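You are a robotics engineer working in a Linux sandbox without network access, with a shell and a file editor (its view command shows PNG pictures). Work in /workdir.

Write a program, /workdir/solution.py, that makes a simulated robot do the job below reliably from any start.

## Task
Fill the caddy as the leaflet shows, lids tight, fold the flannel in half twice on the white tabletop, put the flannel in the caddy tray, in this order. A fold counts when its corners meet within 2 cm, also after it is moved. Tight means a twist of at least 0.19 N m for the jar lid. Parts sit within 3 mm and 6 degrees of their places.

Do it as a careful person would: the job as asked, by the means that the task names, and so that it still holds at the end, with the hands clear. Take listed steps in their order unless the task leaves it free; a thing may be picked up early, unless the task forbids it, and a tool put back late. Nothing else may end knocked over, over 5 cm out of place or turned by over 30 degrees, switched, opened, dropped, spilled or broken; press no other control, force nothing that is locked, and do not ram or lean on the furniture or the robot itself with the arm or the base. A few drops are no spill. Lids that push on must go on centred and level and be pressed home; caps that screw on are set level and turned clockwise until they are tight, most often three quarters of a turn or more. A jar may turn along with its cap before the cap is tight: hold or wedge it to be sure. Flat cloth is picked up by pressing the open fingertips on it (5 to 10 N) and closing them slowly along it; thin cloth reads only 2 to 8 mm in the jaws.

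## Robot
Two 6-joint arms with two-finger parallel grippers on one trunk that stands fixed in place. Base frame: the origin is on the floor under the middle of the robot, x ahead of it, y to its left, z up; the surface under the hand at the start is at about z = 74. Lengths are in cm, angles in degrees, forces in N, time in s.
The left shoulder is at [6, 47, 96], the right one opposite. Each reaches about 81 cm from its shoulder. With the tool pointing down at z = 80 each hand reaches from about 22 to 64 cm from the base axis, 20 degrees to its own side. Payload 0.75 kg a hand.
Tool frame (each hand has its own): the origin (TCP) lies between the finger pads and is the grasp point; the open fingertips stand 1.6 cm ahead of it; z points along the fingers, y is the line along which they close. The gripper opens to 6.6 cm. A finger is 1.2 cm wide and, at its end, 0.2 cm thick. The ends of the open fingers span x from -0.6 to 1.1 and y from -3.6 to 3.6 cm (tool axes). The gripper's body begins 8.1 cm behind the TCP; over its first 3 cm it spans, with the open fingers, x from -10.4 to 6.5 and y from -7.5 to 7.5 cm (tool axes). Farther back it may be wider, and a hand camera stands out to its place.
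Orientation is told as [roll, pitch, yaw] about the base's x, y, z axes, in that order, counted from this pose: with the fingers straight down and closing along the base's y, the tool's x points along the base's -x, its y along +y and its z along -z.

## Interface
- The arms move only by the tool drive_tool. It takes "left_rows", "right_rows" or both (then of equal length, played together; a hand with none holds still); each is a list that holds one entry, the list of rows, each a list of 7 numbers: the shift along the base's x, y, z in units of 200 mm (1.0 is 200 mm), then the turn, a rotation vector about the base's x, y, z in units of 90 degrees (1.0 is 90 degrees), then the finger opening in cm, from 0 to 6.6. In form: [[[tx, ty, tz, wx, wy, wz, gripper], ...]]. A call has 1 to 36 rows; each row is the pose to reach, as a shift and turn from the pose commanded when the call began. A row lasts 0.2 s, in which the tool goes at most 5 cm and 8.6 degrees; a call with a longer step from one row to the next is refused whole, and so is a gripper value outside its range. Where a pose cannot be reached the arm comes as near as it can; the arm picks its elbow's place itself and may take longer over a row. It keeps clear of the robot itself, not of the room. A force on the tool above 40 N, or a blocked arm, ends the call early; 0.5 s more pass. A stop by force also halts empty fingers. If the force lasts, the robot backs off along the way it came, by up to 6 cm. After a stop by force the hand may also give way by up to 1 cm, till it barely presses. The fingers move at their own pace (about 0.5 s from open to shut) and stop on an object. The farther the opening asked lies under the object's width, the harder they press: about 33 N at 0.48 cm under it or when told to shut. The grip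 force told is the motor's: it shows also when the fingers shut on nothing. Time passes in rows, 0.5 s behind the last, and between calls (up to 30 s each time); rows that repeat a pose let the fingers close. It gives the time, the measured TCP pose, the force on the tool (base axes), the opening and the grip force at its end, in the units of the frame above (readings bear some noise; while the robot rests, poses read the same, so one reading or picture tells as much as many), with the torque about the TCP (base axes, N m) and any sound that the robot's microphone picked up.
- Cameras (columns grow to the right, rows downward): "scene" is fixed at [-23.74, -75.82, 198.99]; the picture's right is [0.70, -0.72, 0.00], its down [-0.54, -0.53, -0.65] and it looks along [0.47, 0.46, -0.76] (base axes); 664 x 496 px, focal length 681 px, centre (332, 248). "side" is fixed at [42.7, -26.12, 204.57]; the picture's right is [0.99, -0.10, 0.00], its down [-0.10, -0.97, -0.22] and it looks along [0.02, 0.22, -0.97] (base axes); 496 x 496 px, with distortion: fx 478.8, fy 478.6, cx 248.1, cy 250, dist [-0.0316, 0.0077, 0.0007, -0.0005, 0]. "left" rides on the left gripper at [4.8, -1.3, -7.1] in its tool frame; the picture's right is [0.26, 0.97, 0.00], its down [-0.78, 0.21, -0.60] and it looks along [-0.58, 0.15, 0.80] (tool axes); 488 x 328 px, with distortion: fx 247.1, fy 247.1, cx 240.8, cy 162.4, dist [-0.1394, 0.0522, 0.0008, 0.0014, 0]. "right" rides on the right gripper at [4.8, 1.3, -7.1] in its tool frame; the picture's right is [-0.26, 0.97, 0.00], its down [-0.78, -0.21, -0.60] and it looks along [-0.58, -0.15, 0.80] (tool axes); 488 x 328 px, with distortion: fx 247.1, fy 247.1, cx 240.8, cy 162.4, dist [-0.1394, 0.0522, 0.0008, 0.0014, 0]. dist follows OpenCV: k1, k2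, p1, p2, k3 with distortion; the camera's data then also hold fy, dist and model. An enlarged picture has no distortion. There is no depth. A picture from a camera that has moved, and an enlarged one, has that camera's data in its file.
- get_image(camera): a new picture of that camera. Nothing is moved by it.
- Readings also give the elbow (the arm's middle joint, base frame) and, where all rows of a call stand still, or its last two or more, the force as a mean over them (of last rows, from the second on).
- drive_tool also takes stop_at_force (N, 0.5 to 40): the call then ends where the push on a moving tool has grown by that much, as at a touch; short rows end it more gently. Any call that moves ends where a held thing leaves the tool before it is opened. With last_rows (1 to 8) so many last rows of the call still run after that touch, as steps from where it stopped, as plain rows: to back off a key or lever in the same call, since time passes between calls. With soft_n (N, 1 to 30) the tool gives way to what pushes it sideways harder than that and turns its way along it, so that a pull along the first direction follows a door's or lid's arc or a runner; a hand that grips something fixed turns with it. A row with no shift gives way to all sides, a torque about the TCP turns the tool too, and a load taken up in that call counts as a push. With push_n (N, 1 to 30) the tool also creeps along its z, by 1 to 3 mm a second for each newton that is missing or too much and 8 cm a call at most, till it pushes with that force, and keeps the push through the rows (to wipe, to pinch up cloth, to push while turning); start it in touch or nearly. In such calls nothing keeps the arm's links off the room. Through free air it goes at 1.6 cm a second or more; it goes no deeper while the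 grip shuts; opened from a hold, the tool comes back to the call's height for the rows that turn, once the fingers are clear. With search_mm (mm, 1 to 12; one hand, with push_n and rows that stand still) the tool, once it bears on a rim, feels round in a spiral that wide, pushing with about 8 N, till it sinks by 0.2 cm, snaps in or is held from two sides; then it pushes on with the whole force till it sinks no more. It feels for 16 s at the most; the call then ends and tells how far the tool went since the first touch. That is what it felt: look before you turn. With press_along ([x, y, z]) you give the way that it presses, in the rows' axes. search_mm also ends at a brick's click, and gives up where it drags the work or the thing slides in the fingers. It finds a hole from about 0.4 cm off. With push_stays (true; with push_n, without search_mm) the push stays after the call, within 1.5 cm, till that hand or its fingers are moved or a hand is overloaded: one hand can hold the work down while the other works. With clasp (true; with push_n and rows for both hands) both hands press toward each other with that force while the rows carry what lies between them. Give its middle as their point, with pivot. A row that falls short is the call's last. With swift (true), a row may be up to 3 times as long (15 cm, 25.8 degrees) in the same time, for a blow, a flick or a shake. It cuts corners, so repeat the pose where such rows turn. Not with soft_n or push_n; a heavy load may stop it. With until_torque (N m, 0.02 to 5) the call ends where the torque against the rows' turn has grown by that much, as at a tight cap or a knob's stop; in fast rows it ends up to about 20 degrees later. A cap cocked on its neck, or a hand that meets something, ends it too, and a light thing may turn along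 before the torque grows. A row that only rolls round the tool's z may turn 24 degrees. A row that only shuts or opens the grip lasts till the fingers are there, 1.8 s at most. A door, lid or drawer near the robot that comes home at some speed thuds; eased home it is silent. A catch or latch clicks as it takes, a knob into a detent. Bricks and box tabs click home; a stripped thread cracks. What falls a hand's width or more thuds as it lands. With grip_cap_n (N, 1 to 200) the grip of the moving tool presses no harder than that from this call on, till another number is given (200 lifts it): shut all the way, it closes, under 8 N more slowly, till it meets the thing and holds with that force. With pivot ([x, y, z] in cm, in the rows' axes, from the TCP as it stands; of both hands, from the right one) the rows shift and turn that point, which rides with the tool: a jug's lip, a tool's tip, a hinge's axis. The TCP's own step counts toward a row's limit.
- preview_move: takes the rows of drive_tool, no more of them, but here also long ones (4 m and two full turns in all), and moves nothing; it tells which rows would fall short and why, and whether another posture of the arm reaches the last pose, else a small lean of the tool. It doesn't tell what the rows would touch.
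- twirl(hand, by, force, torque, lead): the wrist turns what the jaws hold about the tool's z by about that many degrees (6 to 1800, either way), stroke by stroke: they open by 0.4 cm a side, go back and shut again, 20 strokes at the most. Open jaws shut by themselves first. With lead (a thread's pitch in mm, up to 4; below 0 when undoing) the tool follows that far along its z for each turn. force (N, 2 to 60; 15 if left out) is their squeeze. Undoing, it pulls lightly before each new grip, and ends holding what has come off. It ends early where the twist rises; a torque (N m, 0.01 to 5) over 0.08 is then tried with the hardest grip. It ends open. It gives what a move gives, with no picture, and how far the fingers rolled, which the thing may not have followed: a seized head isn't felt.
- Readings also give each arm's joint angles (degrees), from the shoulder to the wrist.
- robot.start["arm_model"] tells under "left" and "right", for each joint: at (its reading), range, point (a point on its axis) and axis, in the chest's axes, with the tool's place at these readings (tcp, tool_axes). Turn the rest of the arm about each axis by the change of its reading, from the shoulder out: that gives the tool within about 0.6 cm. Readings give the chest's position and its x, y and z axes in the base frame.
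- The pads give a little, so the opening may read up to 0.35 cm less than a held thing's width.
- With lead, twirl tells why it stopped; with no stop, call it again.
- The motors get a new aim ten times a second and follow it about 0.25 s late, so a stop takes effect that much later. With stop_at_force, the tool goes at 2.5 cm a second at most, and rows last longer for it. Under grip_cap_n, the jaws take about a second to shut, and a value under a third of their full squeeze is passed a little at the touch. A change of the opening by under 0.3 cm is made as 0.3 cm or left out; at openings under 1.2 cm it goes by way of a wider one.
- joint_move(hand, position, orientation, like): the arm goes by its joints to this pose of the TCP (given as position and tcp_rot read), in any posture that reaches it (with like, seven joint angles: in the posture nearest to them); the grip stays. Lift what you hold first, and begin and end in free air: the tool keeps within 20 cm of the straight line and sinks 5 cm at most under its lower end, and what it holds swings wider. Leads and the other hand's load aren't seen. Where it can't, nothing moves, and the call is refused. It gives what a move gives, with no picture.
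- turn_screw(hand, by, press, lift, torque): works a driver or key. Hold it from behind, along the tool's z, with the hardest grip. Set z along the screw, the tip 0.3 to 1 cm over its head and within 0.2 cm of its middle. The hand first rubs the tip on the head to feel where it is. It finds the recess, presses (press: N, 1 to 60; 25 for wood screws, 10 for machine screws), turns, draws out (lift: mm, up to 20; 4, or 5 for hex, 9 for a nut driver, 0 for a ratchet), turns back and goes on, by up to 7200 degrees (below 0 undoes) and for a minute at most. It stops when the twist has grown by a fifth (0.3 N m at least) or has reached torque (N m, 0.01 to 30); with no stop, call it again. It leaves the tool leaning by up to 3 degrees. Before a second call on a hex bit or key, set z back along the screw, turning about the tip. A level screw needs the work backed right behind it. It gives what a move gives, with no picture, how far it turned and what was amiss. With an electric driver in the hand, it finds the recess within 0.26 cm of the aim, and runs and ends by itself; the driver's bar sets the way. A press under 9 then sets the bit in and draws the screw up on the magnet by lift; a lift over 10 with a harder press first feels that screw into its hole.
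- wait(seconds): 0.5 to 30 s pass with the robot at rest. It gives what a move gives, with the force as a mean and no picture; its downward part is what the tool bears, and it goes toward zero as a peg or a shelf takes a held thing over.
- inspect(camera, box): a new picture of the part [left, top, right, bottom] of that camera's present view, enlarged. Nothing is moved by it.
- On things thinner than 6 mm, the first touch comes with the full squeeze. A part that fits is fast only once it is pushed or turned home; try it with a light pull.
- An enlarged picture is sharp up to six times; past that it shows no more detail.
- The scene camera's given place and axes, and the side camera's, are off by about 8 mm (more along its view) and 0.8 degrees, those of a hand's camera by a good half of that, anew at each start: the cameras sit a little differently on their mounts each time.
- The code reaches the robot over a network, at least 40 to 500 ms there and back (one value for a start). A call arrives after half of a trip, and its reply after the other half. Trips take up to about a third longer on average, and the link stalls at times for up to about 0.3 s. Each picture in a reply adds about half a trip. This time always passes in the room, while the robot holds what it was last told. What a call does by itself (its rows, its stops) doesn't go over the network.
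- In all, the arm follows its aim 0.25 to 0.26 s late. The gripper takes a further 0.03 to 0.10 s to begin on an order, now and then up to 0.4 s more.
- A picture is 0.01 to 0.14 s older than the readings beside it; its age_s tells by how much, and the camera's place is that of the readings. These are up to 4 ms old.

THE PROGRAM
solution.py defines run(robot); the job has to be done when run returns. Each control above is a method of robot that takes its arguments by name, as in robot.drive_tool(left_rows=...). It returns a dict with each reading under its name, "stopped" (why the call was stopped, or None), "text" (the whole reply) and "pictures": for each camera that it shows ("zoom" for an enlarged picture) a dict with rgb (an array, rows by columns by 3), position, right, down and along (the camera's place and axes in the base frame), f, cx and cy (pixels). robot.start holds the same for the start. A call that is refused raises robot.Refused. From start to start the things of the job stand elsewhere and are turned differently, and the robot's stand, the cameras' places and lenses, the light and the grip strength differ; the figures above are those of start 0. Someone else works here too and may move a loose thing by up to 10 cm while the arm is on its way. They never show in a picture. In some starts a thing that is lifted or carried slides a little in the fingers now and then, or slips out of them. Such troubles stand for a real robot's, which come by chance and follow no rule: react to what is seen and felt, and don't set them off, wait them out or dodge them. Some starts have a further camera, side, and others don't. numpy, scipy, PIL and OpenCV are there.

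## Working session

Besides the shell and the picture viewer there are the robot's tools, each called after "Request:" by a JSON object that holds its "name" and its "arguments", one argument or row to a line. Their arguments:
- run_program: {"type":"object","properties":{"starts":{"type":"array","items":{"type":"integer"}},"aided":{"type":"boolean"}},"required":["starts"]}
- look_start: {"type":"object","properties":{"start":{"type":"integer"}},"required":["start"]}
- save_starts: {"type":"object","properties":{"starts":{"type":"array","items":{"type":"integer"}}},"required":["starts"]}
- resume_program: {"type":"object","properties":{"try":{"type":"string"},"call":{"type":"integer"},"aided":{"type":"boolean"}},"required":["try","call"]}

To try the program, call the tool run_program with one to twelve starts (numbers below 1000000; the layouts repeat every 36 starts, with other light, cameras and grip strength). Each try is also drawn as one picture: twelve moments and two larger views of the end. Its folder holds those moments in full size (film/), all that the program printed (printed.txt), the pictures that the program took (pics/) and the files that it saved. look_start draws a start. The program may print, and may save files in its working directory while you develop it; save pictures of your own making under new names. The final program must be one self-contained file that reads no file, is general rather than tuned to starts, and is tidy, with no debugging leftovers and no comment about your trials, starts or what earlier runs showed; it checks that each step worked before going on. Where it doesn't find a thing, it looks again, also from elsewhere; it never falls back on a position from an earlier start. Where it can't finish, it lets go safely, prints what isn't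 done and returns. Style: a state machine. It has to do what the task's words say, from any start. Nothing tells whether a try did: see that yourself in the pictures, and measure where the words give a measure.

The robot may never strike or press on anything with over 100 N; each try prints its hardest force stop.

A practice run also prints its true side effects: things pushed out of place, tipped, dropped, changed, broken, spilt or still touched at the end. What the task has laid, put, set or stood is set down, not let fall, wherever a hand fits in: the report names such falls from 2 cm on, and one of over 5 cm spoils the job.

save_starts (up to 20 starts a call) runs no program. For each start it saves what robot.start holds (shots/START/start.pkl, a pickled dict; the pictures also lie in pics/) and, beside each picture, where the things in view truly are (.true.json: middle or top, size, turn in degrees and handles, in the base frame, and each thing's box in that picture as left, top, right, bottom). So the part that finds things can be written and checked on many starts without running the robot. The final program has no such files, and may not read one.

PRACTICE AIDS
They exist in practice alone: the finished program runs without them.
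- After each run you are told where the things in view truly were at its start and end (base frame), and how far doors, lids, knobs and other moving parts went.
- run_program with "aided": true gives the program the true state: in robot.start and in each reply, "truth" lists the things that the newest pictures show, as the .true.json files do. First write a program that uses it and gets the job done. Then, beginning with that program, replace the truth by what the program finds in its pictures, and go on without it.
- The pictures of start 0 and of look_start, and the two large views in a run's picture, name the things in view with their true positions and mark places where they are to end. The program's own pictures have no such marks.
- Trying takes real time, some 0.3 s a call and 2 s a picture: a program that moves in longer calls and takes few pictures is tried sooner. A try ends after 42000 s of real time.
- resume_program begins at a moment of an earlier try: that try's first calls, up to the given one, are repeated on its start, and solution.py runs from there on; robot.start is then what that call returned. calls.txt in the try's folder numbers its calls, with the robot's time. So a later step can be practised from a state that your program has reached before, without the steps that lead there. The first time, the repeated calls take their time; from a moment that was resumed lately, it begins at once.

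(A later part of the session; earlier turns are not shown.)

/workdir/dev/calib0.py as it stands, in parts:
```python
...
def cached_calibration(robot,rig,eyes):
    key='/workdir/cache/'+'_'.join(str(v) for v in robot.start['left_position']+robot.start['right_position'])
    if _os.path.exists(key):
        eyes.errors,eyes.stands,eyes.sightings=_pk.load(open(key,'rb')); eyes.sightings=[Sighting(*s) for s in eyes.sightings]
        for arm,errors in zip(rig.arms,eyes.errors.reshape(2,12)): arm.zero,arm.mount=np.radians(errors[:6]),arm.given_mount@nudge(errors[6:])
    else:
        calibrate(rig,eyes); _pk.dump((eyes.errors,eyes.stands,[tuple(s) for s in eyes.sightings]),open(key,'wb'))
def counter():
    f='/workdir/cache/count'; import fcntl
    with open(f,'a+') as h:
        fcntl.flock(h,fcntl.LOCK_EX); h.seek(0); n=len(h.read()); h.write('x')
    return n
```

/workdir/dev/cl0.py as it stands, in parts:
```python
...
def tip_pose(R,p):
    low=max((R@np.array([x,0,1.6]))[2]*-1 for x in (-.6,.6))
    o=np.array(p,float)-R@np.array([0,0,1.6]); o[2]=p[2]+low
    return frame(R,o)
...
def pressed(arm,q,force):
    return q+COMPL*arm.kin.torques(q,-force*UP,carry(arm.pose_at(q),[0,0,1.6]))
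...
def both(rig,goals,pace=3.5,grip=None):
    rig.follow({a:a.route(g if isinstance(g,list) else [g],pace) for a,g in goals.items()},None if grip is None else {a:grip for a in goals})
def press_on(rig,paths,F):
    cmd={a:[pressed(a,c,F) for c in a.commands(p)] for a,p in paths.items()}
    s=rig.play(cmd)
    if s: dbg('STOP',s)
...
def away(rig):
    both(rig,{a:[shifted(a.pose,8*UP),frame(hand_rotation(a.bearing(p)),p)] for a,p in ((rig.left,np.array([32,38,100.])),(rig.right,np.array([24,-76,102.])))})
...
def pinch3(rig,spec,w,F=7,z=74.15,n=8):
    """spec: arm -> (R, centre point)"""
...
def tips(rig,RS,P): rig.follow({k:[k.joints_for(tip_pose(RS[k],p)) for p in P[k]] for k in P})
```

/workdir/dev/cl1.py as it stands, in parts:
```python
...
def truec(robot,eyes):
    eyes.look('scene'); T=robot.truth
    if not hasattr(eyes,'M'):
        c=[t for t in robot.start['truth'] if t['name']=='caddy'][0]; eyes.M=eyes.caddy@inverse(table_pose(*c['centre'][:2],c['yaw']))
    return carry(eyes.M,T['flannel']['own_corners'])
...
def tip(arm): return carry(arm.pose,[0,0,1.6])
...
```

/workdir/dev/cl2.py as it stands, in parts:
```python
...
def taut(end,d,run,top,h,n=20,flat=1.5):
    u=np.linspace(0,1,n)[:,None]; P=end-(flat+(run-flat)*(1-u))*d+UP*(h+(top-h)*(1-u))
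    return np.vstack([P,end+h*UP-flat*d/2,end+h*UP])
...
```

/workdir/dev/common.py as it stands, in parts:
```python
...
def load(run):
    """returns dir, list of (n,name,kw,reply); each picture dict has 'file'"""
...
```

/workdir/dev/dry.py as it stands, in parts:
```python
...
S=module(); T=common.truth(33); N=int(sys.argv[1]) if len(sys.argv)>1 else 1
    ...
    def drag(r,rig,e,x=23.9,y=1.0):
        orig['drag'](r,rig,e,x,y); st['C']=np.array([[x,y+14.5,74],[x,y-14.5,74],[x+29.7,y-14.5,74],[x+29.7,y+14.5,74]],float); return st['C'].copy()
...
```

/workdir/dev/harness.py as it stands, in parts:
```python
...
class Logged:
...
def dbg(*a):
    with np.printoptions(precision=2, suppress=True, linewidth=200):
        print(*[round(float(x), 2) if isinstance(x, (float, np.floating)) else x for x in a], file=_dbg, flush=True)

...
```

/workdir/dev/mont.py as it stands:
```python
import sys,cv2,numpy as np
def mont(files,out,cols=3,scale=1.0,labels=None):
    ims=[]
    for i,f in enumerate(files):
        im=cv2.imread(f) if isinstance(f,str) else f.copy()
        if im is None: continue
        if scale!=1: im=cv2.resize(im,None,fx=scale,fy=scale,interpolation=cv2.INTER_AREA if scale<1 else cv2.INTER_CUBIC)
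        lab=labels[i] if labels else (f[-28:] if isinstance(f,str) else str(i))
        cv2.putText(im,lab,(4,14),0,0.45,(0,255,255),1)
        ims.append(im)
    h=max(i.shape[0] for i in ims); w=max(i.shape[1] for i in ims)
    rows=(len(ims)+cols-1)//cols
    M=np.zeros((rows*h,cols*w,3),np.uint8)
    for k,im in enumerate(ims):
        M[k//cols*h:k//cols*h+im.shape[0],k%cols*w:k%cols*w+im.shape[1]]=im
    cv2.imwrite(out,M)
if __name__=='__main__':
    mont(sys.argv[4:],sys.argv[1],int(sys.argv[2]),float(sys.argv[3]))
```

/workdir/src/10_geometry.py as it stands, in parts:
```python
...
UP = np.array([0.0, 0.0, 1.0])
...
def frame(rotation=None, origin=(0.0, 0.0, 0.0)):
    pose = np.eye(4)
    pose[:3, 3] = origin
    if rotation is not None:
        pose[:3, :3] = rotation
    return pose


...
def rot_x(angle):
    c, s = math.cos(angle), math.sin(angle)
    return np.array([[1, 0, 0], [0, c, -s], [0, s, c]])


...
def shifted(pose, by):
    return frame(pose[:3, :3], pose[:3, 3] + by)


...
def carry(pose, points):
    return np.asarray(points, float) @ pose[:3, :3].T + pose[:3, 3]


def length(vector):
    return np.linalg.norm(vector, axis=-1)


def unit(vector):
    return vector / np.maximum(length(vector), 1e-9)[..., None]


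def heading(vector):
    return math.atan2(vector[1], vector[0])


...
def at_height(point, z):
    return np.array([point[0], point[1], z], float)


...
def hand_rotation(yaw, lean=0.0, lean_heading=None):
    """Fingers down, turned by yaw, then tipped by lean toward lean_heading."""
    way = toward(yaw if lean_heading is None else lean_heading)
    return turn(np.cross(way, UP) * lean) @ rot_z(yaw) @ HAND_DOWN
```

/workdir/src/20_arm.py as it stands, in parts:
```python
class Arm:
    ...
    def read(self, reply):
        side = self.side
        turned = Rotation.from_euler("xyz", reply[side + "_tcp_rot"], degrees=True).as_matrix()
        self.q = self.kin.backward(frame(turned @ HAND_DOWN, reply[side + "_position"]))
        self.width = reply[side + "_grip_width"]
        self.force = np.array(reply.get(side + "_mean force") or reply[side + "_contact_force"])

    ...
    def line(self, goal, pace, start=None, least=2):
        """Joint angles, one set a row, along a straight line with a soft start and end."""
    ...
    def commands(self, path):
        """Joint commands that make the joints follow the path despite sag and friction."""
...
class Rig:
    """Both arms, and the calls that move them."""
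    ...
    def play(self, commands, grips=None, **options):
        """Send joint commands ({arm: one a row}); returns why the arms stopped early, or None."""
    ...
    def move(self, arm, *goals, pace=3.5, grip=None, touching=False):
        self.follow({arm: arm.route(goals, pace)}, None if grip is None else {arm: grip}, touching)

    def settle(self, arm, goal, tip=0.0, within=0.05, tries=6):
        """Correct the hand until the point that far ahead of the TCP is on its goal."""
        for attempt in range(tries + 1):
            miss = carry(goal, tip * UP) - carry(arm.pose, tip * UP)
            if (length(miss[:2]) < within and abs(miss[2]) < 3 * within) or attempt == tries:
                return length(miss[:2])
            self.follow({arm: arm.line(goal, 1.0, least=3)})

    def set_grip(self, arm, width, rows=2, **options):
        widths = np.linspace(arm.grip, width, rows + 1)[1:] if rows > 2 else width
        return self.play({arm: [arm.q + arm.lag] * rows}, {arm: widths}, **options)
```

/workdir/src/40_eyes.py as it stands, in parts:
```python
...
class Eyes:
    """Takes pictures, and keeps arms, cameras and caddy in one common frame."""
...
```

```bash
cd /workdir; for n in 11 12 17 18 19; do echo "== $n"; grep -n "V=\|w=\|VAR" dev/exp$n.py | cut -c1-330; done; ls runs | tr '\n' ' ' | cut -c1-2500; cat dev/sum.sh dev/mk.sh dev/dry.py; sed -n 1,6p dev/cl1.py; sed -n 52,68p dev/cl1.py
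```

```text
== 11
1:VAR=[dict(side=s,w=w,w2=w2,F=F) for s in (4,5.5) for w,w2,F in ((4.2,5,7),(5,6.4,7),(4.2,6.4,11))]
3:    robot=Logged(robot); T=robot.truth; n=counter(); V=VAR[n%len(VAR)]
4:    rig=Rig(robot); eyes=Eyes(rig); cached_calibration(robot,rig,eyes); dbg('VAR',n,V)
19:    across=unit(at_height(C[0]+C[3]-C[1]-C[2],0)); fw=np.cross(across,UP)
== 12
1:VAR=[dict(w=4.2,F=7,fade=None),dict(w=4.2,F=12,fade=None),dict(w=5.2,F=12,fade=None),dict(w=6.4,F=11,fade=1),dict(w=5,F=7,fade=1),dict(w=5,F=3,fade=None)]
3:    robot=Logged(robot); n=counter(); V=VAR[n%len(VAR)]
4:    rig=Rig(robot); eyes=Eyes(rig); cached_calibration(robot,rig,eyes); dbg('VAR',n,V)
7:    across=unit(at_height(C[0]+C[3]-C[1]-C[2],0)); fw=np.cross(across,UP)
== 17
1:VAR=[(dict(sr=sr,w=w,F=F),c) for (sr,(w,F)),c in zip(__import__('itertools').product((2.0,3.2),((4.2,7),(4.2,4),(5,5))),[dict(kind='diag'),dict(kind='side'),dict(kind='diag',back=22)]*2)]
3:    robot=Logged(robot); n=counter(); V,CV=VAR[n%6]
4:    rig=Rig(robot); eyes=Eyes(rig); cached_calibration(robot,rig,eyes); dbg('VAR',n,V,CV); L,Rr=rig.left,rig.right
12:    fw=unit(at_height(C[3]+C[0]-C[2]-C[1],0)); lf=np.cross(UP,fw); lean=math.radians(22)
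== 18
1:FV=[dict(sr=2.0),dict(sr=3.2),dict(sr=2.0,off1=.2,off2=-.3),dict(sr=3.2,off1=.2,off2=-.3,F=5,w=4.6)]
2:CV=[dict(kind='spine',w=3.2,tilt=5),dict(kind='o1',pos=4.5),dict(kind='o2',pos=4.5),dict(kind='o1',pos=1.5),dict(kind='spine',w=4.4,tilt=6)]
4:    robot=Logged(robot); n=counter(); rig=Rig(robot); eyes=Eyes(rig); cached_calibration(robot,rig,eyes); dbg('VAR',n,FV[n%4])
== 19
1:FV=[dict(side=s,w=w,rel=r,h=h,k=-.8) for r,h in (('air',2.2),('wipe',1.1)) for s,w in ((7.4,3.8),(7.4,4.8),(6,4.2))]
3:    robot=Logged(robot); n=counter(); rig=Rig(robot); eyes=Eyes(rig); cached_calibration(robot,rig,eyes); dbg('VAR',n,*FV[n%6].values())
5:    carry3(robot,rig,eyes,'o2',pos=0,w=4.8,tilt=6)
003_start0 005_start0 005_start13 005_start3 006_start26 007_start1 007_start16 007_start7 008_start26 009_start26 010_start26 011_start16 012_start10 013_start16 013_start19 013_start33 014_start33 015_start33 016_start105 016_start141 016_start177 016_start213 016_start69 017_start105 017_start141 017_start177 017_start213 017_start33 017_start69 018_start105 018_start141 018_start177 018_start213 018_start33 018_start69 019_start105 019_start141 019_start177 019_start213 019_start249 019_start285 019_start321 019_start33 019_start357 019_start393 019_start429 019_start69 020_start105 020_start141 020_start177 020_start213 020_start33 020_start69 021_start105 021_start141 021_start177 021_start213 021_start33 021_start69 022_start105 022_start141 022_start177 022_start213 022_start33 022_start69 023_start105 023_start141 023_start177 023_start213 023_start33 023_start69 024_start105 024_start141 024_start177 024_start213 024_start33 024_start69 025_start33 026_start105 026_start141 026_start177 026_start33 026_start69 027_start105 027_start141 027_start177 027_start33 027_start69 028_start105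 028_start141 028_start177 028_start213 028_start33 028_start69 029_start105 029_start141 029_start213 029_start33 030_start105 030_start141 030_start177 030_start213 030_start33 030_start69 
#!/bin/bash
# usage: sum.sh RUN pattern
cd /workdir; for d in $(ls -d runs/$1_*); do echo -n "${d#runs/*start}: "; grep -E "$2" $d/debug.txt | tr -s ' ' | tr '\n' '|' | sed "s/'//g"; echo; done | sort -k3 -n
#!/bin/bash
cd /workdir; rm -f cache/count; cat src/*.py dev/harness.py dev/calib0.py dev/cl0.py dev/cl1.py dev/cl2.py "$@" > solution.py; python3 -m py_compile solution.py && echo ok
import sys; sys.path.insert(0,'/workdir/dev')
from mock import *
import inspect
S=module(); T=common.truth(33); N=int(sys.argv[1]) if len(sys.argv)>1 else 1
for n in range(N):
    m=Mock(S); m.truth=T; S.Logged=lambda r:r; S.counter=lambda:n; S.save=lambda *a:None; S.dbg=lambda *a:None
    st={'C':np.array(common.truth(33)['flannel']['own_corners'])}
    def cal(r,rig,eyes): eyes.M=np.eye(4); eyes.look=lambda *a,**k:None
    S.cached_calibration=cal; S.truec=S.corners_true=lambda r,e:st['C'].copy()
    if n==0: orig={k:getattr(S,k) for k in ('drag','hang_fold','rotate_strip','page','page2','hang2') if hasattr(S,k)}
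    def drag(r,rig,e,x=23.9,y=1.0):
        orig['drag'](r,rig,e,x,y); st['C']=np.array([[x,y+14.5,74],[x,y-14.5,74],[x+29.7,y-14.5,74],[x+29.7,y+14.5,74]],float); return st['C'].copy()
    def hf(rig,e,RS,w,F,end,d,*a,**k):
        orig['hang_fold'](rig,e,RS,w,F,end,d,*a,**k); x=end[0]-13.5*d[0]; st['C']=np.array([[x,end[1]+s*14.8,74] for s in (1,-1,-1,1)],float)
    def rs(rig,m0,h0,m1,h1,*a):
        orig['rotate_strip'](rig,m0,h0,m1,h1,*a); st['C']=(st['C']-m0)@S.rot_z(h1-h0).T+m1
    def wrap_page(name):
        def pg(r,rig,e,C,*a,**k):
            orig[name](r,rig,e,C,*a,**k); u=S.unit(C[0]-C[1]); f=np.cross(u,S.UP)*k.get('hand',1); st['C']=np.array([C[1]]*4)
            T['flannel']['corners']=[C[1],C[1]+14.8*u,C[1]+14.8*(u+f),C[1]+14.8*f]; return st['C'].copy()
        return pg
    def h2(rig,e,RS,w,F,end,d,*a,**k):
        orig['hang2'](rig,e,RS,w,F,end,d,*a,**k); x=end[0]-13.5*d[0]
        if 'seq' in k:
            c=np.array([x,end[1]-7.4,74]); st['C']=np.array([c]*4); T['flannel']['corners']=[c,c+14.8*d,c+14.8*(d+S.Y),c+14.8*S.Y]
        else: st['C']=np.array([[x,end[1]+s*14.8,74] for s in (1,-1,-1,1)],float)
    S.hang2=h2
    S.drag,S.hang_fold,S.rotate_strip=drag,hf,rs
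    for k in ('page','page2'):
        if k in orig: setattr(S,k,wrap_page(k))
    S.main(m); print('dry',n,'done')
X,Y=np.eye(3)[:2]
def truec(robot,eyes):
    eyes.look('scene'); T=robot.truth
    if not hasattr(eyes,'M'):
        c=[t for t in robot.start['truth'] if t['name']=='caddy'][0]; eyes.M=eyes.caddy@inverse(table_pose(*c['centre'][:2],c['yaw']))
    return carry(eyes.M,T['flannel']['own_corners'])
def finger_pose(R,p,out,w):
    """pose with the tip of the finger on side 'out' at p"""
    s=np.sign(R[:,1]@out); return frame(R,p-R@np.array([0,s*(w/2+.1),1.6]))
def edge_grab(rig,eyes,arm,e,out,w,d,F,tilt=0,shut=0,name=None):
    yaw=wrap(heading(out)-math.pi/2); yaw=yaw if abs(yaw)<math.pi/2 else wrap(yaw+math.pi)
    R=hand_rotation(yaw,math.radians(tilt),heading(-out)); e=at_height(e,74.05)
    def P(x,h=0): return finger_pose(R,e+(x-d)*out+h*UP,out,x)
    rig.move(arm,P(w,7),P(w,2.4),grip=w); rig.move(arm,P(w,1),pace=1)
    press_on(rig,{arm:arm.line(P(w),1.0)},F); log=[]
    for k,(a,b) in enumerate(((w,w/2),(w/2,shut))):
        ws=np.linspace(a,b,math.ceil((a-b)/.5)+1)[1:]
        cs=[pressed(arm,c,F) for c in arm.commands([arm.joints_for(P(x)) for x in ws])]
        s=rig.play({arm:cs+cs[-1:]*2*k},{arm:ws})
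        if s: log.append('stop'); rig.play({arm:cs[-1:]*4},{arm:b})
        log.append('%.2f'%arm.width)
        if name: save(name+str(k),eyes.look(arm.side,carry(arm.pose,[0,0,1]),5))
    return log
```

```bash
cd /workdir && for r in 018 019 026 027; do echo == $r; dev/sum.sh $r 'VAR|width|MID|FOLD2|^f2|^s2' | sed 's/\[[^]]*\]//g' | cut -c1-230; done; sed -n 14,26p dev/exp11.py | cut -c1-250; sed -n 5,14p dev/exp12.py | cut -c1-250
```

```text
== 018
105: VAR 0 {side: 4, w: 4.2, w2: 5, F: 7}|width 0.2 0.22    |f2  0.9|width 0.48  |
177: VAR 1 {side: 4, w: 5, w2: 6.4, F: 7}|width 0.21 0.21    |f2  0.9|width 0.86  |
213: VAR 2 {side: 4, w: 4.2, w2: 6.4, F: 11}|width 0.19 0.19    |f2  0.9|width stopped in row 6 (left hand): the held t 0.7  |
141: VAR 3 {side: 5.5, w: 4.2, w2: 5, F: 7}|width 0.22 0.22    |f2  0.86|width 0.92  |
69: VAR 4 {side: 5.5, w: 5, w2: 6.4, F: 7}|width 0.23 0.21    |f2  0.86|width 0.87  |
33: VAR 5 {side: 5.5, w: 4.2, w2: 6.4, F: 11}|width 0.2 0.2    |f2  0.9|width stopped in row 6 (left hand): the held t 0.36  |
== 019
321: 
69: VAR 0 {w: 4.2, F: 7, fade: None}|width 0.23 0.3    |
429: VAR 1 {w: 4.2, F: 12, fade: None}|width 0.2 0.2    |
249: VAR 2 {w: 5.2, F: 12, fade: None}|width 0.22 0.2    |
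357: VAR 3 {w: 6.4, F: 11, fade: 1}|width stopped in row 7 (right hand): the held 0.2 0.2    |
105: VAR 4 {w: 5, F: 7, fade: 1}|width 0.2 0.22    |
285: VAR 5 {w: 5, F: 3, fade: None}|width 0.19 0.2    |
213: VAR 6 {w: 4.2, F: 7, fade: None}|width 0.22 0.19    |
33: VAR 7 {w: 4.2, F: 12, fade: None}|width 0.21 0.2    |
177: VAR 8 {w: 5.2, F: 12, fade: None}|width stopped in row 7 (left hand): the held t 0.19 0.21    |
141: VAR 9 {w: 6.4, F: 11, fade: 1}|width 0.22 0.22    |
393: VAR 10 {w: 5, F: 7, fade: 1}|width 0.2 0.2    |
== 026
105: VAR 0 {sr: 2.0}|width stopped in row 7 (left hand): the held t 0.2 0.2    |
177: VAR 1 {sr: 3.2}|width 0.19 0.36    |
141: VAR 2 {sr: 2.0, off1: 0.2, off2: -0.3}|width 0.22 0.24    |
69: VAR 3 {sr: 3.2, off1: 0.2, off2: -0.3, F: 5, w: 4.6}|width 0.21 0.23    |
33: VAR 4 {sr: 2.0}|width stopped in row 7 (left hand): the held t 0.2 0.2    |
== 027
141: VAR 0 {sr: 2.0}|width 0.22 0.22    |width 0.37 0.44    |MID a |MID b |FOLD2 , , ] SPREAD 3.56|
69: VAR 1 {sr: 3.2}|width 0.25 0.21    |width 0.29 0.21    |MID a |MID b |FOLD2 , , ] SPREAD 12.06|
105: VAR 2 {sr: 2.0, off1: 0.2, off2: -0.3}|width 0.2 0.2    |width 0.34 0.36    |MID a |MID b |FOLD2 , , ] SPREAD 3.92|
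33: VAR 3 {sr: 3.2, off1: 0.2, off2: -0.3, F: 5, w: 4.6}|width 0.2 0.2    |width 0.9 0.55    |MID a |MID b |FOLD2 , , ] SPREAD 3.01|
177: VAR 4 {sr: 2.0}|width 0.19 0.21    |width 0.36 0.19    |MID a |MID b |FOLD2 , , ] SPREAD 17.89|
    P={k:lay_path(np.array([29,2+s*half,74.15]),-X,14,15,.7) for k,s in ((L,1),(Rr,-1))}
    both(rig,{k:tip_pose(RS[k],P[k][0]+UP) for k in e},1.5); tips(rig,RS,P); peek(robot,eyes,'f4',mid)
    rig.play({k:[k.q+k.lag]*4 for k in a},{k:[1,2,3,4] for k in a})
    both(rig,{k:shifted(k.pose,4*UP-X) for k in a},1.5); away(rig)
    C=peek(robot,eyes,'f5',mid); save('g5',eyes.look('scene',mid,15)); dbg('GAP1',C[3]-C[0],C[2]-C[1])
    across=unit(at_height(C[0]+C[3]-C[1]-C[2],0)); fw=np.cross(across,UP)
    R=hand_rotation(heading(fw)); e=C.mean(0)-7*fw
    rig.move(L,tip_pose(R,e+10*UP)); a=pinch3(rig,{L:(R,e)},V['w2'],V['F'],74.3)[L]; peek(robot,eyes,'f6',mid)
    rig.move(L,tip_pose(R,a+16*UP),pace=1.5); peek(robot,eyes,'f7',mid); save('g7',eyes.look('scene',a+8*UP,13))
    P=lay_path(np.array([32,-2,74.3]),-Y,14,15,.9); R=hand_rotation(0)
    rig.move(L,tip_pose(R,P[0]+UP),pace=1.5); tips(rig,{L:R},{L:P}); peek(robot,eyes,'f8',mid); dbg(L.width)
    rig.set_grip(L,4.5,4); rig.move(L,shifted(L.pose,4*UP-Y),pace=1.5); away(rig); mid=np.array([32,3,75.])
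    C=peek(robot,eyes,'f9',mid,11); save('g9',eyes.look('scene',mid,11)); dbg('GAP2',(C-C[1]).ravel(),spread(C))
    L,Rr=rig.left,rig.right; mid=np.array([36,0,76.])
    C=fold1(robot,rig,eyes)
    across=unit(at_height(C[0]+C[3]-C[1]-C[2],0)); fw=np.cross(across,UP)
    R=hand_rotation(heading(fw)); e=C.mean(0)-7*fw
    rig.move(L,tip_pose(R,e+10*UP)); a=pinch4(rig,eyes,L,R,e,name='p',**V); D=truec(robot,eyes); dbg('MOVED',(D-C)[:,1])
    rig.move(L,tip_pose(R,a+16*UP),pace=1.5); save('g7',eyes.look('scene',a+8*UP,13)); D=truec(robot,eyes); dbg('HANG',D[:,2]-74,L.width)
    P=lay_path(np.array([32,-2,74.3]),-Y,14,15,.9); R=hand_rotation(0)
    rig.move(L,tip_pose(R,P[0]+UP),pace=1.5); tips(rig,{L:R},{L:P})
    rig.set_grip(L,4.5,4); rig.move(L,shifted(L.pose,4*UP-Y),pace=1.5); away(rig); mid=np.array([32,3,75.])
    C=truec(robot,eyes); save('g9',eyes.look('scene',mid,11)); dbg('GAP2',(C-C[1])[:,:2].ravel(),spread(C))
```

```bash
cd /workdir && dev/sum.sh 019 'VAR|pinch|MOVED|HANG|GAP' | cut -c1-330; sed -n 22,36p dev/cl1.py | cut -c1-220; dev/sum.sh 027 'VAR|MID|FOLD2' | cut -c1-300; python3 - <<'E'
import json,glob
t=json.load(open(glob.glob('/workdir/shots/33/*.true.json')[0] if glob.glob('/workdir/shots/33/*.true.json') else glob.glob('/workdir/shots/33/pics/*.true.json')[0]))
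t=t if isinstance(t,list) else t.get('things',t)
print([x for x in t if x['name']=='flannel'])
E
```

```text
321: 
69: VAR 0 {w: 4.2, F: 7, fade: None}|GAP1 [ 2. -0.02 0. ] [ 1.2 -0.21 0. ]|MOVED [-0.6 0.2 2. -1.4]|HANG [0.1 0.1 1.1 1.3] 0.21|GAP2 [-2.46 17.52 0. 0. 4.79 11.36 0.09 11.8 ] 17.69|
429: VAR 1 {w: 4.2, F: 12, fade: None}|GAP1 [0.5 0.1 0.1] [0.7 0.19 0. ]|MOVED [-0.99 0.51 0.61 -1.59]|HANG [2.7 1.6 2.8 3.3] 0.24|GAP2 [ 2.52 2.38 0. 0. 1.7 -0.51 -0.17 3.5 ] 4.43|
249: VAR 2 {w: 5.2, F: 12, fade: None}|GAP1 [ 3.29 -0.83 0. ] [ 0.79 -0.91 0.1 ]|MOVED [-1.9 1.3 1.7 -2.1]|HANG [0.1 0.1 2. 3.8] 0.82|GAP2 [ 4.46 16.86 0. 0. 8.49 10.22 10.68 8.5 ] 17.44|
357: VAR 3 {w: 6.4, F: 11, fade: 1}|GAP1 [ 0.7 -0.11 0.1 ] [ 0.3 -0. 0.2]|MOVED [-1.9 1.6 2.1 -1.8]|HANG [3.8 0.9 2.9 4.5] 0.31|GAP2 [ 0.97 -2.71 0. 0. 2.56 -4.12 1.97 -3.22] 4.86|
105: VAR 4 {w: 5, F: 7, fade: 1}|GAP1 [0.7 0.09 0.2 ] [0.9 0.09 0.1 ]|MOVED [-1.89 1. 1.3 -1.9 ]|HANG [2.1 0.1 1.8 2. ] 0.28|GAP2 [0.42 3.2 0. 0. 4.42 1.97 0.83 3.59] 4.83|
285: VAR 5 {w: 5, F: 3, fade: None}|GAP1 [0.8 0.09 0.2 ] [0.9 0.09 0.1 ]|MOVED [-2.3 0.2 0.2 -2.2]|HANG [3.6 0.8 1.3 3.5] 0.37|GAP2 [ 0.58 -2.2 0. 0. 2.19 -0.92 0.49 -1.6 ] 2.43|
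213: VAR 6 {w: 4.2, F: 7, fade: None}|GAP1 [0.8 0.09 0.2 ] [ 0.5 -0. 0.2]|MOVED [-0.69 1.01 1.51 -1.59]|HANG [2.2 2.3 3.3 3.3] 0.22|GAP2 [-0.69 1.71 0. 0. 2.29 -1.72 -0.09 1.1 ] 4.53|
33: VAR 7 {w: 4.2, F: 12, fade: None}|GAP1 [ 0.3 -0. 0.1] [0.4 0.1 0.1]|MOVED [-1.6 1.3 1.3 -2.29]|HANG [1.2 0.5 1.9 2.2] 0.22|GAP2 [ 2.23 4.69 0. 0. 2.99 -1.12 1.43 4.39] 5.86|
177: VAR 8 {w: 5.2, F: 12, fade: None}|GAP1 [ 0.7 -0.11 0.2 ] [ 0.4 -0.1 0.2]|MOVED [-2.1 1.1 1.4 -2. ]|HANG [2.5 0.1 2.2 3.8] 0.78|GAP2 [2.52 2.28 0. 0. 3.4 0.37 3.91 0.77] 3.99|
141: VAR 9 {w: 6.4, F: 11, fade: 1}|GAP1 [ 1. -0.01 0.1 ] [ 0.7 -0.01 0.2 ]|MOVED [-2. 1.1 2.29 -2.1 ]|HANG [0.1 0.1 2.2 4.7] 0.88|GAP2 [ 6.87 19.64 0. 0. 5.72 13.45 7.61 12.44] 20.81|
393: VAR 10 {w: 5, F: 7, fade: 1}|GAP1 [ 3.09 -1.02 0. ] [ 0.39 -1.2 0.1 ]|MOVED [-2. 1.2 1.3 -2. ]|HANG [0.1 0.1 1.5 3.5] 0.82|GAP2 [ 8.61 15.54 0. 0. 8.37 10.44 9.66 9.23] 17.77|
def pinch4(rig,eyes,arm,R,g,w,F,fade=None,step=.6,name=None,z=74.3):
    g=at_height(g,z)
    rig.move(arm,tip_pose(R,g+6*UP),tip_pose(R,g+2.2*UP),grip=w); rig.move(arm,tip_pose(R,g+.9*UP),pace=1)
    cs=arm.commands(arm.line(tip_pose(R,g),1.0)); rig.play({arm:[pressed(arm,c,F) for c in cs]}); c=cs[-1]
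    log=[]; stages=[w,.66*w,.33*w,0] if name else [w,0]
    for k,(a,b) in enumerate(zip(stages,stages[1:])):
        ws=np.linspace(a,b,math.ceil((a-b)/step)+1)[1:]
        Fs=[F if fade is None else np.interp(x,[1.0,2.5],[fade,F]) for x in ws]
        s=rig.play({arm:[pressed(arm,c,f) for f in Fs+Fs[-1:]*(2 if b==0 else 0)]},{arm:ws})
        if s:
            log.append('stop%.1f'%arm.width); arm.grip=arm.width
            ws=np.linspace(arm.width,b,4)[1:]; rig.play({arm:[pressed(arm,c,Fs[-1])]*5},{arm:ws})
        log.append('%.2f/%.2f'%(arm.width,(arm.place-tip_pose(R,g)[:3,3])[2]))
        if name: save(name+str(k),eyes.look(arm.side,g+UP,5))
    dbg('PINCH',*log); return g
141: VAR 0 {sr: 2.0}|MID a [-1.74 1.7 1.8 -2.03]|MID b [3. 3.1 3.4 3.9]|FOLD2 [[-0.3, 0.2, 3.2], [-0.2, 0.3, -0.8], [0.4, 0.1, 0.1]] SPREAD 3.56|
69: VAR 1 {sr: 3.2}|MID a [-0.05 0.07 1.62 -1.6 ]|MID b [0.1 0.1 3. 2.9]|FOLD2 [[3.2, 7.4, 5.5], [-11.6, -6.2, -10.5], [0.1, 0.1, 0.1]] SPREAD 12.06|
105: VAR 2 {sr: 2.0, off1: 0.2, off2: -0.3}|MID a [-1.71 1.78 3.35 -1.6 ]|MID b [2.8 3. 6.3 3.5]|FOLD2 [[3.1, 1.1, 2.9], [-2.4, 0.8, -0.1], [0.1, 0.1, 0.2]] SPREAD 3.92|
33: VAR 3 {sr: 3.2, off1: 0.2, off2: -0.3, F: 5, w: 4.6}|MID a [-1.93 1.38 1.48 -2.03]|MID b [2.3 2.4 3.3 3. ]|FOLD2 [[0.5, 1.2, 3.0], [-1.1, 0.9, -0.2], [0.3, 0.1, 0.1]] SPREAD 3.01|
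177: VAR 4 {sr: 2.0}|MID a [-0.28 0.8 1.98 -1.19]|MID b [0.1 0.1 3.1 3.6]|FOLD2 [[3.0, 9.9, 4.2], [-17.6, -2.3, -16.7], [0.1, 0.1, 0.1]] SPREAD 17.89|
[{'name': 'flannel', 'centre': [47.0, 6.3, 74.2], 'corners': [[63.2, -6.6, 74.1], [60.5, 21.9, 74.1], [30.8, 19.1, 74.1], [33.7, -9.3, 74.3]], 'top_z': 75.8, 'own_corners': [[30.8, 19.1, 74.1], [33.7, -9.3, 74.3], [63.2, -6.6, 74.1], [60.5, 21.9, 74.1]], 'lies_open': 0.97, 'box': [172, 192, 279, 295]}]
```

```bash
cd /workdir && cat runs/030_start213/debug.txt | cut -c1-260; dev/sum.sh 029 'STUDY' | tr '|' '\n' | cut -c1-220
```

```text
VAR 2 13.9 3 1.2 4.8
width  0.19 0.19 [ 0.02 -0.07  0.16] [-0.04 -0.05 -0.11] [ 0.39 -0.25  0.18] [ 0.09  0.22 -0.1 ]
GAP1 [ 0.8  -0.01] [0.7  0.09]
width  0.29 [-0.08  0.05 -0.15] [ 0.08  0.16 -0.12]
CURL [[0.9, -1.1, 0.0], [-0.2, 0.2, 0.0]]
width  0.0 [-0.17  0.06 -0.25] [ 0.29  0.34 -0.29]
MID l [ 0.9  1.8  1.7 -0.2]
width  0.22 [-0.17 -0.13 -0.4 ] [-0.2  -0.   -0.41]
MID a [-1.6  3.3  5.7 -3.6]
MID b [3.1 6.5 8.4 4.6]
FOLD2 [[1.9, -3.4, 0.1], [-0.6, 0.4, 4.3], [0.1, 0.1, 0.1]] SPREAD 5.39
CARRY 0.0 [(2.6, 0.0), (0.8, 0.0), (0.7, 0.0), (-2.2, 0.0)] hangspread 5.2 corners [[14.1, 16.3, -0.9], [15.0, 13.2, -0.9], [14.9, 11.2, -0.9], [18.8, 14.5, -0.9]] SPREAD 5.2
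105: STUDY short 4.4 14 6 3.2:3.5,0.2/3.7,0.0 2.2:3.4,0.2/3.5,0.0 0.9:1.3,0.2/1.0,0.0 0.2:-0.4,0.2/-0.2,0.0 0.2:1.2,3.5/1.9,0.0 6.0:4.3,0.5/4.2,0.2
STUDY short 5.6 22 5 4.0:4.1,0.4/4.0,0.0 2.5:1.9,0.2/2.4,0.0 1.1:0.1,0.2/0.8,0.0 0.1:-0.4,0.0/0.3,-0.0 0.1:-0.1,2.7/1.3,0.0 6.0:0.6,0.2/3.6,0.0

141: STUDY diag 4.4 14 6 3.4:3.7,0.0/3.4,0.0 stop 2.0:2.4,0.2/1.9,0.0 0.9:1.1,2.2/0.4,0.0 0.4:0.4,2.2/-0.3,0.0 0.3:0.2,6.5/-0.5,4.4 6.0:2.9,1.5/1.7,0.0
STUDY diag 3.2 8 6 2.5:2.9,0.2/2.5,0.0 1.3:1.1,0.4/1.1,0.0 0.6:0.2,0.2/-0.1,0.0 0.2:-0.3,0.2/-0.2,0.0 0.2:-0.3,4.2/1.9,0.0 6.0:1.5,0.2/1.9,0.0

213: STUDY diag 4.4 4 7 3.1:3.1,0.7/2.9,0.2 2.0:1.9,1.7/1.8,0.7 0.8:0.0,2.2/0.4,1.2 0.2:-0.1,2.2/-0.1,1.2 0.2:-0.1,6.0/-0.1,5.2 6.0:4.0,1.4/3.5,0.7
STUDY diag 5.6 8 6 4.1:4.9,0.4/4.3,0.0 stop 2.6:2.1,0.8/2.2,0.5 1.1:0.7,1.0/0.6,0.9 0.2:-0.3,1.0/-0.3,0.8 0.2:-0.5,5.5/-0.5,5.0 6.0:2.9,0.2/3.2,0.2

33: STUDY short 4.4 4 7 3.1:3.4,0.5/2.6,0.4 1.9:2.1,0.5/2.3,0.2 1.1:1.2,0.2/2.0,0.2 0.2:0.2,0.4/0.9,0.0 0.2:0.2,4.2/2.5,0.0 6.0:2.3,0.5/2.8,0.2
STUDY short 3.0 8 6 2.2:1.5,0.4/2.6,0.0 stop 1.4:0.9,0.0/1.9,0.0 0.6:2.2,0.2/2.9,0.0 0.0:2.2,0.4/2.9,0.0 0.0:2.2,0.2/2.9,0.0 6.0:2.2,0.2/2.9,0.0
```

```bash
cd /workdir && ls runs/029_start213/*.jpg runs/019_start357/*.jpg runs/019_start141/*.jpg | tr '\n' ' '; python3 dev/mont.py view/m.png 4 0.85 runs/019_start357/p[012].jpg runs/019_start357/g7.jpg runs/019_start141/p[012].jpg runs/019_start141/g7.jpg runs/019_start285/p[012].jpg runs/019_start285/g7.jpg
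```

```text
runs/019_start141/g7.jpg runs/019_start141/g9.jpg runs/019_start141/p0.jpg runs/019_start141/p1.jpg runs/019_start141/p2.jpg runs/019_start357/g7.jpg runs/019_start357/g9.jpg runs/019_start357/p0.jpg runs/019_start357/p1.jpg runs/019_start357/p2.jpg runs/029_start213/a1.jpg runs/029_start213/a2.jpg runs/029_start213/a3.jpg runs/029_start213/a4.jpg runs/029_start213/a5.jpg runs/029_start213/a6.jpg 
```

View /workdir/view/m.png

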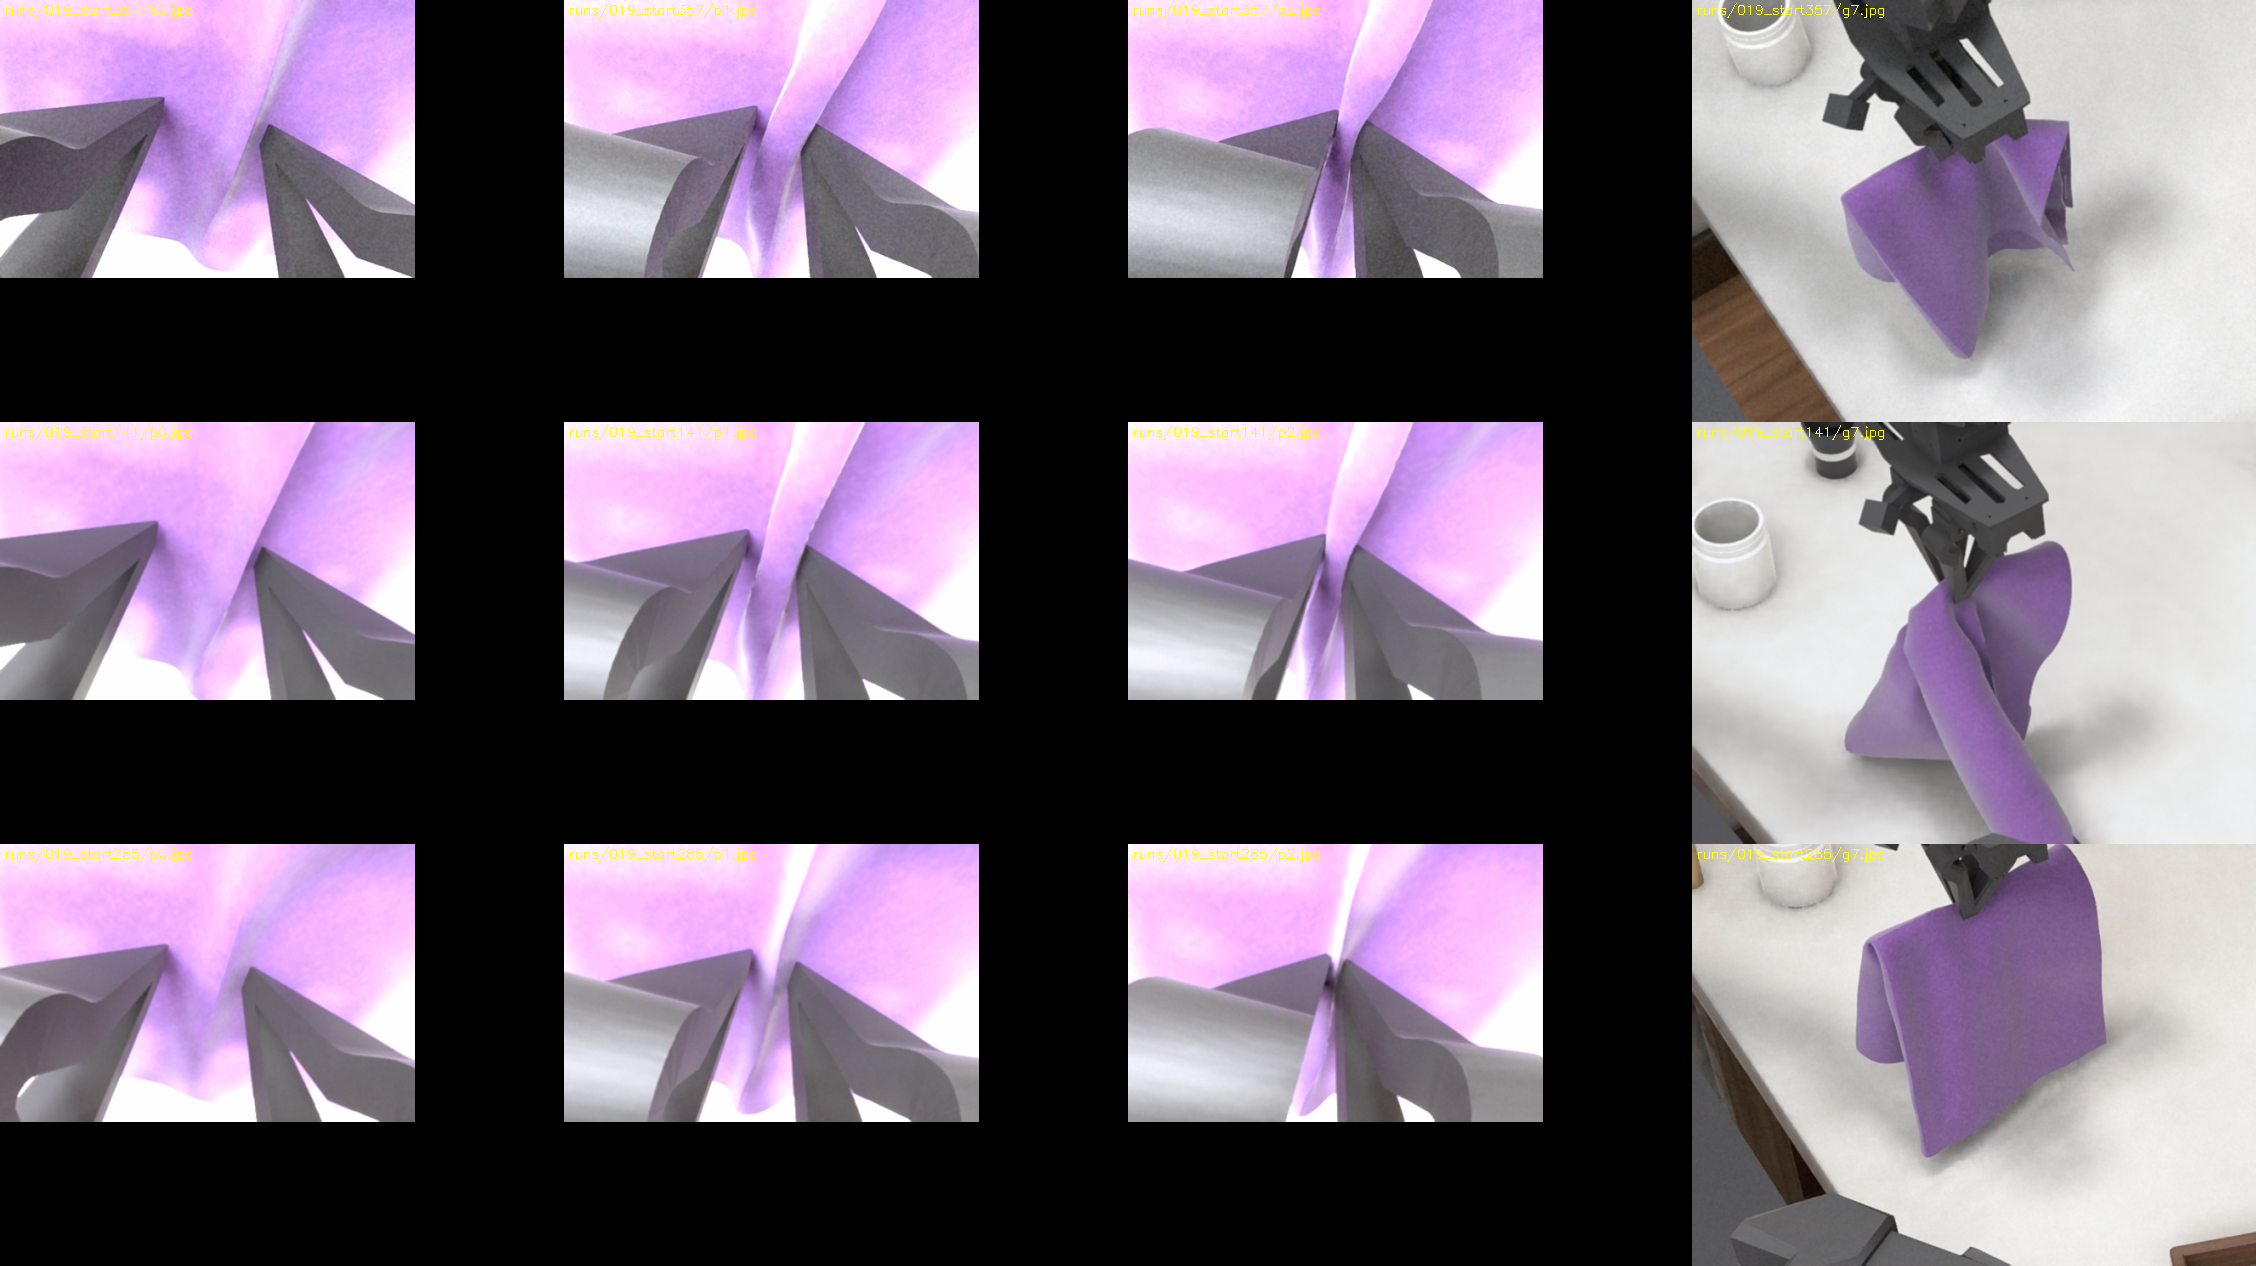

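```bash
cd /workdir
cat > dev/cl3.py <<'E'
CELL=1.485
def tips_of(arm,pose=None):
    return carry(arm.pose if pose is None else pose,[[0,s*(arm.width/2+.1),1.6] for s in (-1,1)])
def level(rig,arm,R,g,F=4):
    """touch with each finger; returns corrected R and surface height"""
    h=[]; rig.move(arm,tip_pose(R,g+5*UP),grip=6.6)
    for k,s in enumerate((-1,1)):
        Rt=R@rot_x(s*math.radians(4)); P=frame(Rt,g-Rt@np.array([0,s*3.4,1.6]))
        rig.move(arm,shifted(P,1.0*UP),pace=1.2); press_on(rig,{arm:arm.line(P,.4,least=4)},F); h.append(tips_of(arm)[k,2]); rig.move(arm,shifted(arm.pose,1.2*UP),pace=1.2)
    return h
def level(rig,arm,R,g,F=4):
    h=[]; rig.move(arm,tip_pose(R,g+5*UP),grip=6.6)
    for k,s in enumerate((-1,1)):
        P=shifted(tip_pose(R@rot_x(s*math.radians(4)),g),.24*UP)
        rig.move(arm,shifted(P,1.0*UP),pace=1.2); press_on(rig,{arm:arm.line(P,.4,least=4)},F); h.append(tips_of(arm)[k,2]); rig.move(arm,shifted(arm.pose,1.2*UP),pace=1.2)
    return R@rot_x((h[0]-h[1])/6.8),np.mean(h),math.degrees((h[0]-h[1])/6.8)
def ridge(rig,arm,R,g,w,F,step=.35,fade=None):
    rig.move(arm,tip_pose(R,g+3.5*UP),grip=w); rig.move(arm,tip_pose(R,g+.6*UP),pace=1.2); rig.settle(arm,tip_pose(R,g+.5*UP),1.6,.07,2)
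    cs=arm.commands(arm.line(tip_pose(R,g),.4,least=3)); rig.play({arm:[pressed(arm,c,F) for c in cs]}); c=cs[-1]; off=tip(arm)-g
    ws=np.linspace(w,0,int(w/step)+1)[1:]; Fs=[F if fade is None else np.interp(x,[w-3.1,w-2.3],[fade,F]) for x in ws]
    if rig.play({arm:[pressed(arm,c,f) for f in Fs+Fs[-1:]*2]},{arm:ws}): rig.play({arm:[pressed(arm,c,Fs[-1])]*5},{arm:0})
    return off
def stretch(rig,C,by=.8):
    L,Rr=rig.left,rig.right; along=unit(at_height(C[3]+C[0]-C[2]-C[1],0))
def fold_one(robot,rig,eyes,xend=41,yend=0,w=4.0):
    L,Rr=rig.left,rig.right
    C=drag(robot,rig,eyes,27); lean=math.radians(14); along=unit(at_height(C[3]+C[0]-C[2]-C[1],0))
    both(rig,{k:shifted(k.pose,6*UP) for k in rig.arms})
    e={L:(C[3]+C[0])/2-3.3*along,Rr:(C[2]+C[1])/2+3.3*along}; RS={L:hand_rotation(heading(-along),lean),Rr:hand_rotation(heading(along),lean)}
    both(rig,{k:[tip_pose(RS[k],e[k]+10*UP)] for k in e}); a=pinch3(rig,{k:(RS[k],e[k]) for k in e},w,7)
    RS={L:hand_rotation(-math.pi/2,lean),Rr:hand_rotation(math.pi/2,lean)}; half=11.55+.1
    both(rig,{k:tip_pose(RS[k],a[k]+16*UP) for k in e},1.5)
    P={k:taut(np.array([xend,yend+s*half,74.15]),X,18,14,.7) for k,s in ((L,1),(Rr,-1))}
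    both(rig,{k:tip_pose(RS[k],P[k][0]+2*UP) for k in e},1.5); tips(rig,RS,P)
    rig.play({k:[k.q+k.lag]*4 for k in a},{k:[1,2,3,4] for k in a})
    both(rig,{k:shifted(k.pose,4*UP+X) for k in a},1.5); away(rig)
    C=truec(robot,eyes); dbg('GAP1',(C[3]-C[0]).round(1)[:2],(C[2]-C[1]).round(1)[:2],'len',length(C[0]-C[1]),length(C[3]-C[2])); return C
E
cat > dev/exp22.py <<'E'
import itertools
VS=list(itertools.product((3.4,4.2),(4,8),(3.7,7.4,11.5)))
def main(robot):
    robot=Logged(robot); n=counter(); rig=Rig(robot); eyes=Eyes(rig); cached_calibration(robot,rig,eyes); dbg('VAR',n)
    fold_one(robot,rig,eyes)
    for j,(arm,where) in enumerate(((rig.right,0),(rig.right,-1),(rig.left,1))):
        w,F,s=VS[(n*3+j+n//4)%12]
        C=truec(robot,eyes); ax=unit(at_height(C[3]+C[0]-C[2]-C[1],0)); fw=np.cross(ax,UP)
        def spot(C,s): return at_height((C.mean(0),C[[0,3]].mean(0)-5*CELL*ax,C[[1,2]].mean(0)+5*CELL*ax)[where]+(14.6-s)*fw,74.2)
        R,z,t=level(rig,arm,hand_rotation(heading(fw)),spot(C,7.4)); log=[]
        off=ridge(rig,arm,R,at_height(spot(C,s),z),w,F); D=truec(robot,eyes); wd=arm.width
        rig.move(arm,shifted(arm.pose,5*UP),pace=1.2); E=truec(robot,eyes); rig.move(arm,tip_pose(R,at_height(spot(C,s),z+.4)),pace=1.2); rig.set_grip(arm,4,4)
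        dbg('P',w,F,s,where,'tilt',t,'z',z-74,'off',off@ax,'W',wd,((D-C)@ax).round(1),((E-C)@ax).round(1))
        rig.move(arm,shifted(arm.pose,6*UP)); away(rig)
E
sed -i 's#dev/cl2.py#dev/cl2.py dev/cl3.py#' dev/mk.sh; dev/mk.sh dev/exp22.py; python3 dev/dry.py 2 2>&1 | tail -12
```

```text
ok
REACH right [48.  -3.9 88.8] [46. 63. 19. -0. 95. 46.]
REACH right [47.9 -4.  91.1] [46. 60. 20. -0. 96. 46.]
REACH right [47.4 -4.5 93.5] [46. 57. 21. -0. 98. 46.]
REACH right [48.9 -6.2 76. ] [44. 72. 26. -1. 85. 44.]
REACH right [48.9 -6.1 76.1] [45. 76. 16. -3. 91. 45.]
REACH right [48.9 -6.1 76. ] [45. 76. 16. -3. 91. 45.]
REACH right [48.9 -6.1 76. ] [45. 76. 17. -3. 90. 45.]
REACH right [49. -6. 76.] [45. 76. 17. -3. 90. 45.]
REACH right [49.  -6.  75.9] [45. 76. 18. -3. 89. 45.]
REACH right [49.1 -5.9 77.1] [45. 74. 18. -3. 90. 44.]
REACH right [49.2 -5.8 77.9] [45. 73. 19. -3. 90. 44.]
dry 1 done
```

```bash
cd /workdir && python3 - <<'E'
s=open('dev/cl3.py').read()
s=s.replace("CELL=1.485","CELL=1.485\ndef expect(C,O=None): pass")
s=s.replace("    C=truec(robot,eyes); dbg('GAP1',(C[3]-C[0]).round(1)","    expect([[xend-13.5,yend+s*14.8,74] for s in (1,-1,-1,1)]); C=truec(robot,eyes); dbg('GAP1',(C[3]-C[0]).round(1)")
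a=s.index("def level"); b=s.index("def level",a+10); s=s[:a]+s[b:]
open('dev/cl3.py','w').write(s)
s=open('dev/dry.py').read()
s=s.replace("    S.hang2=h2","    def ex(C,O=None):\n        st['C']=np.array(C,float)\n        if O is not None: T['flannel']['corners']=O\n    S.expect=ex\n    S.hang2=h2")
open('dev/dry.py','w').write(s)
E
dev/mk.sh dev/exp22.py; python3 dev/dry.py 4 2>&1 | tail -12
```

```text
ok
dry 0 done
dry 1 done
dry 2 done
dry 3 done
```

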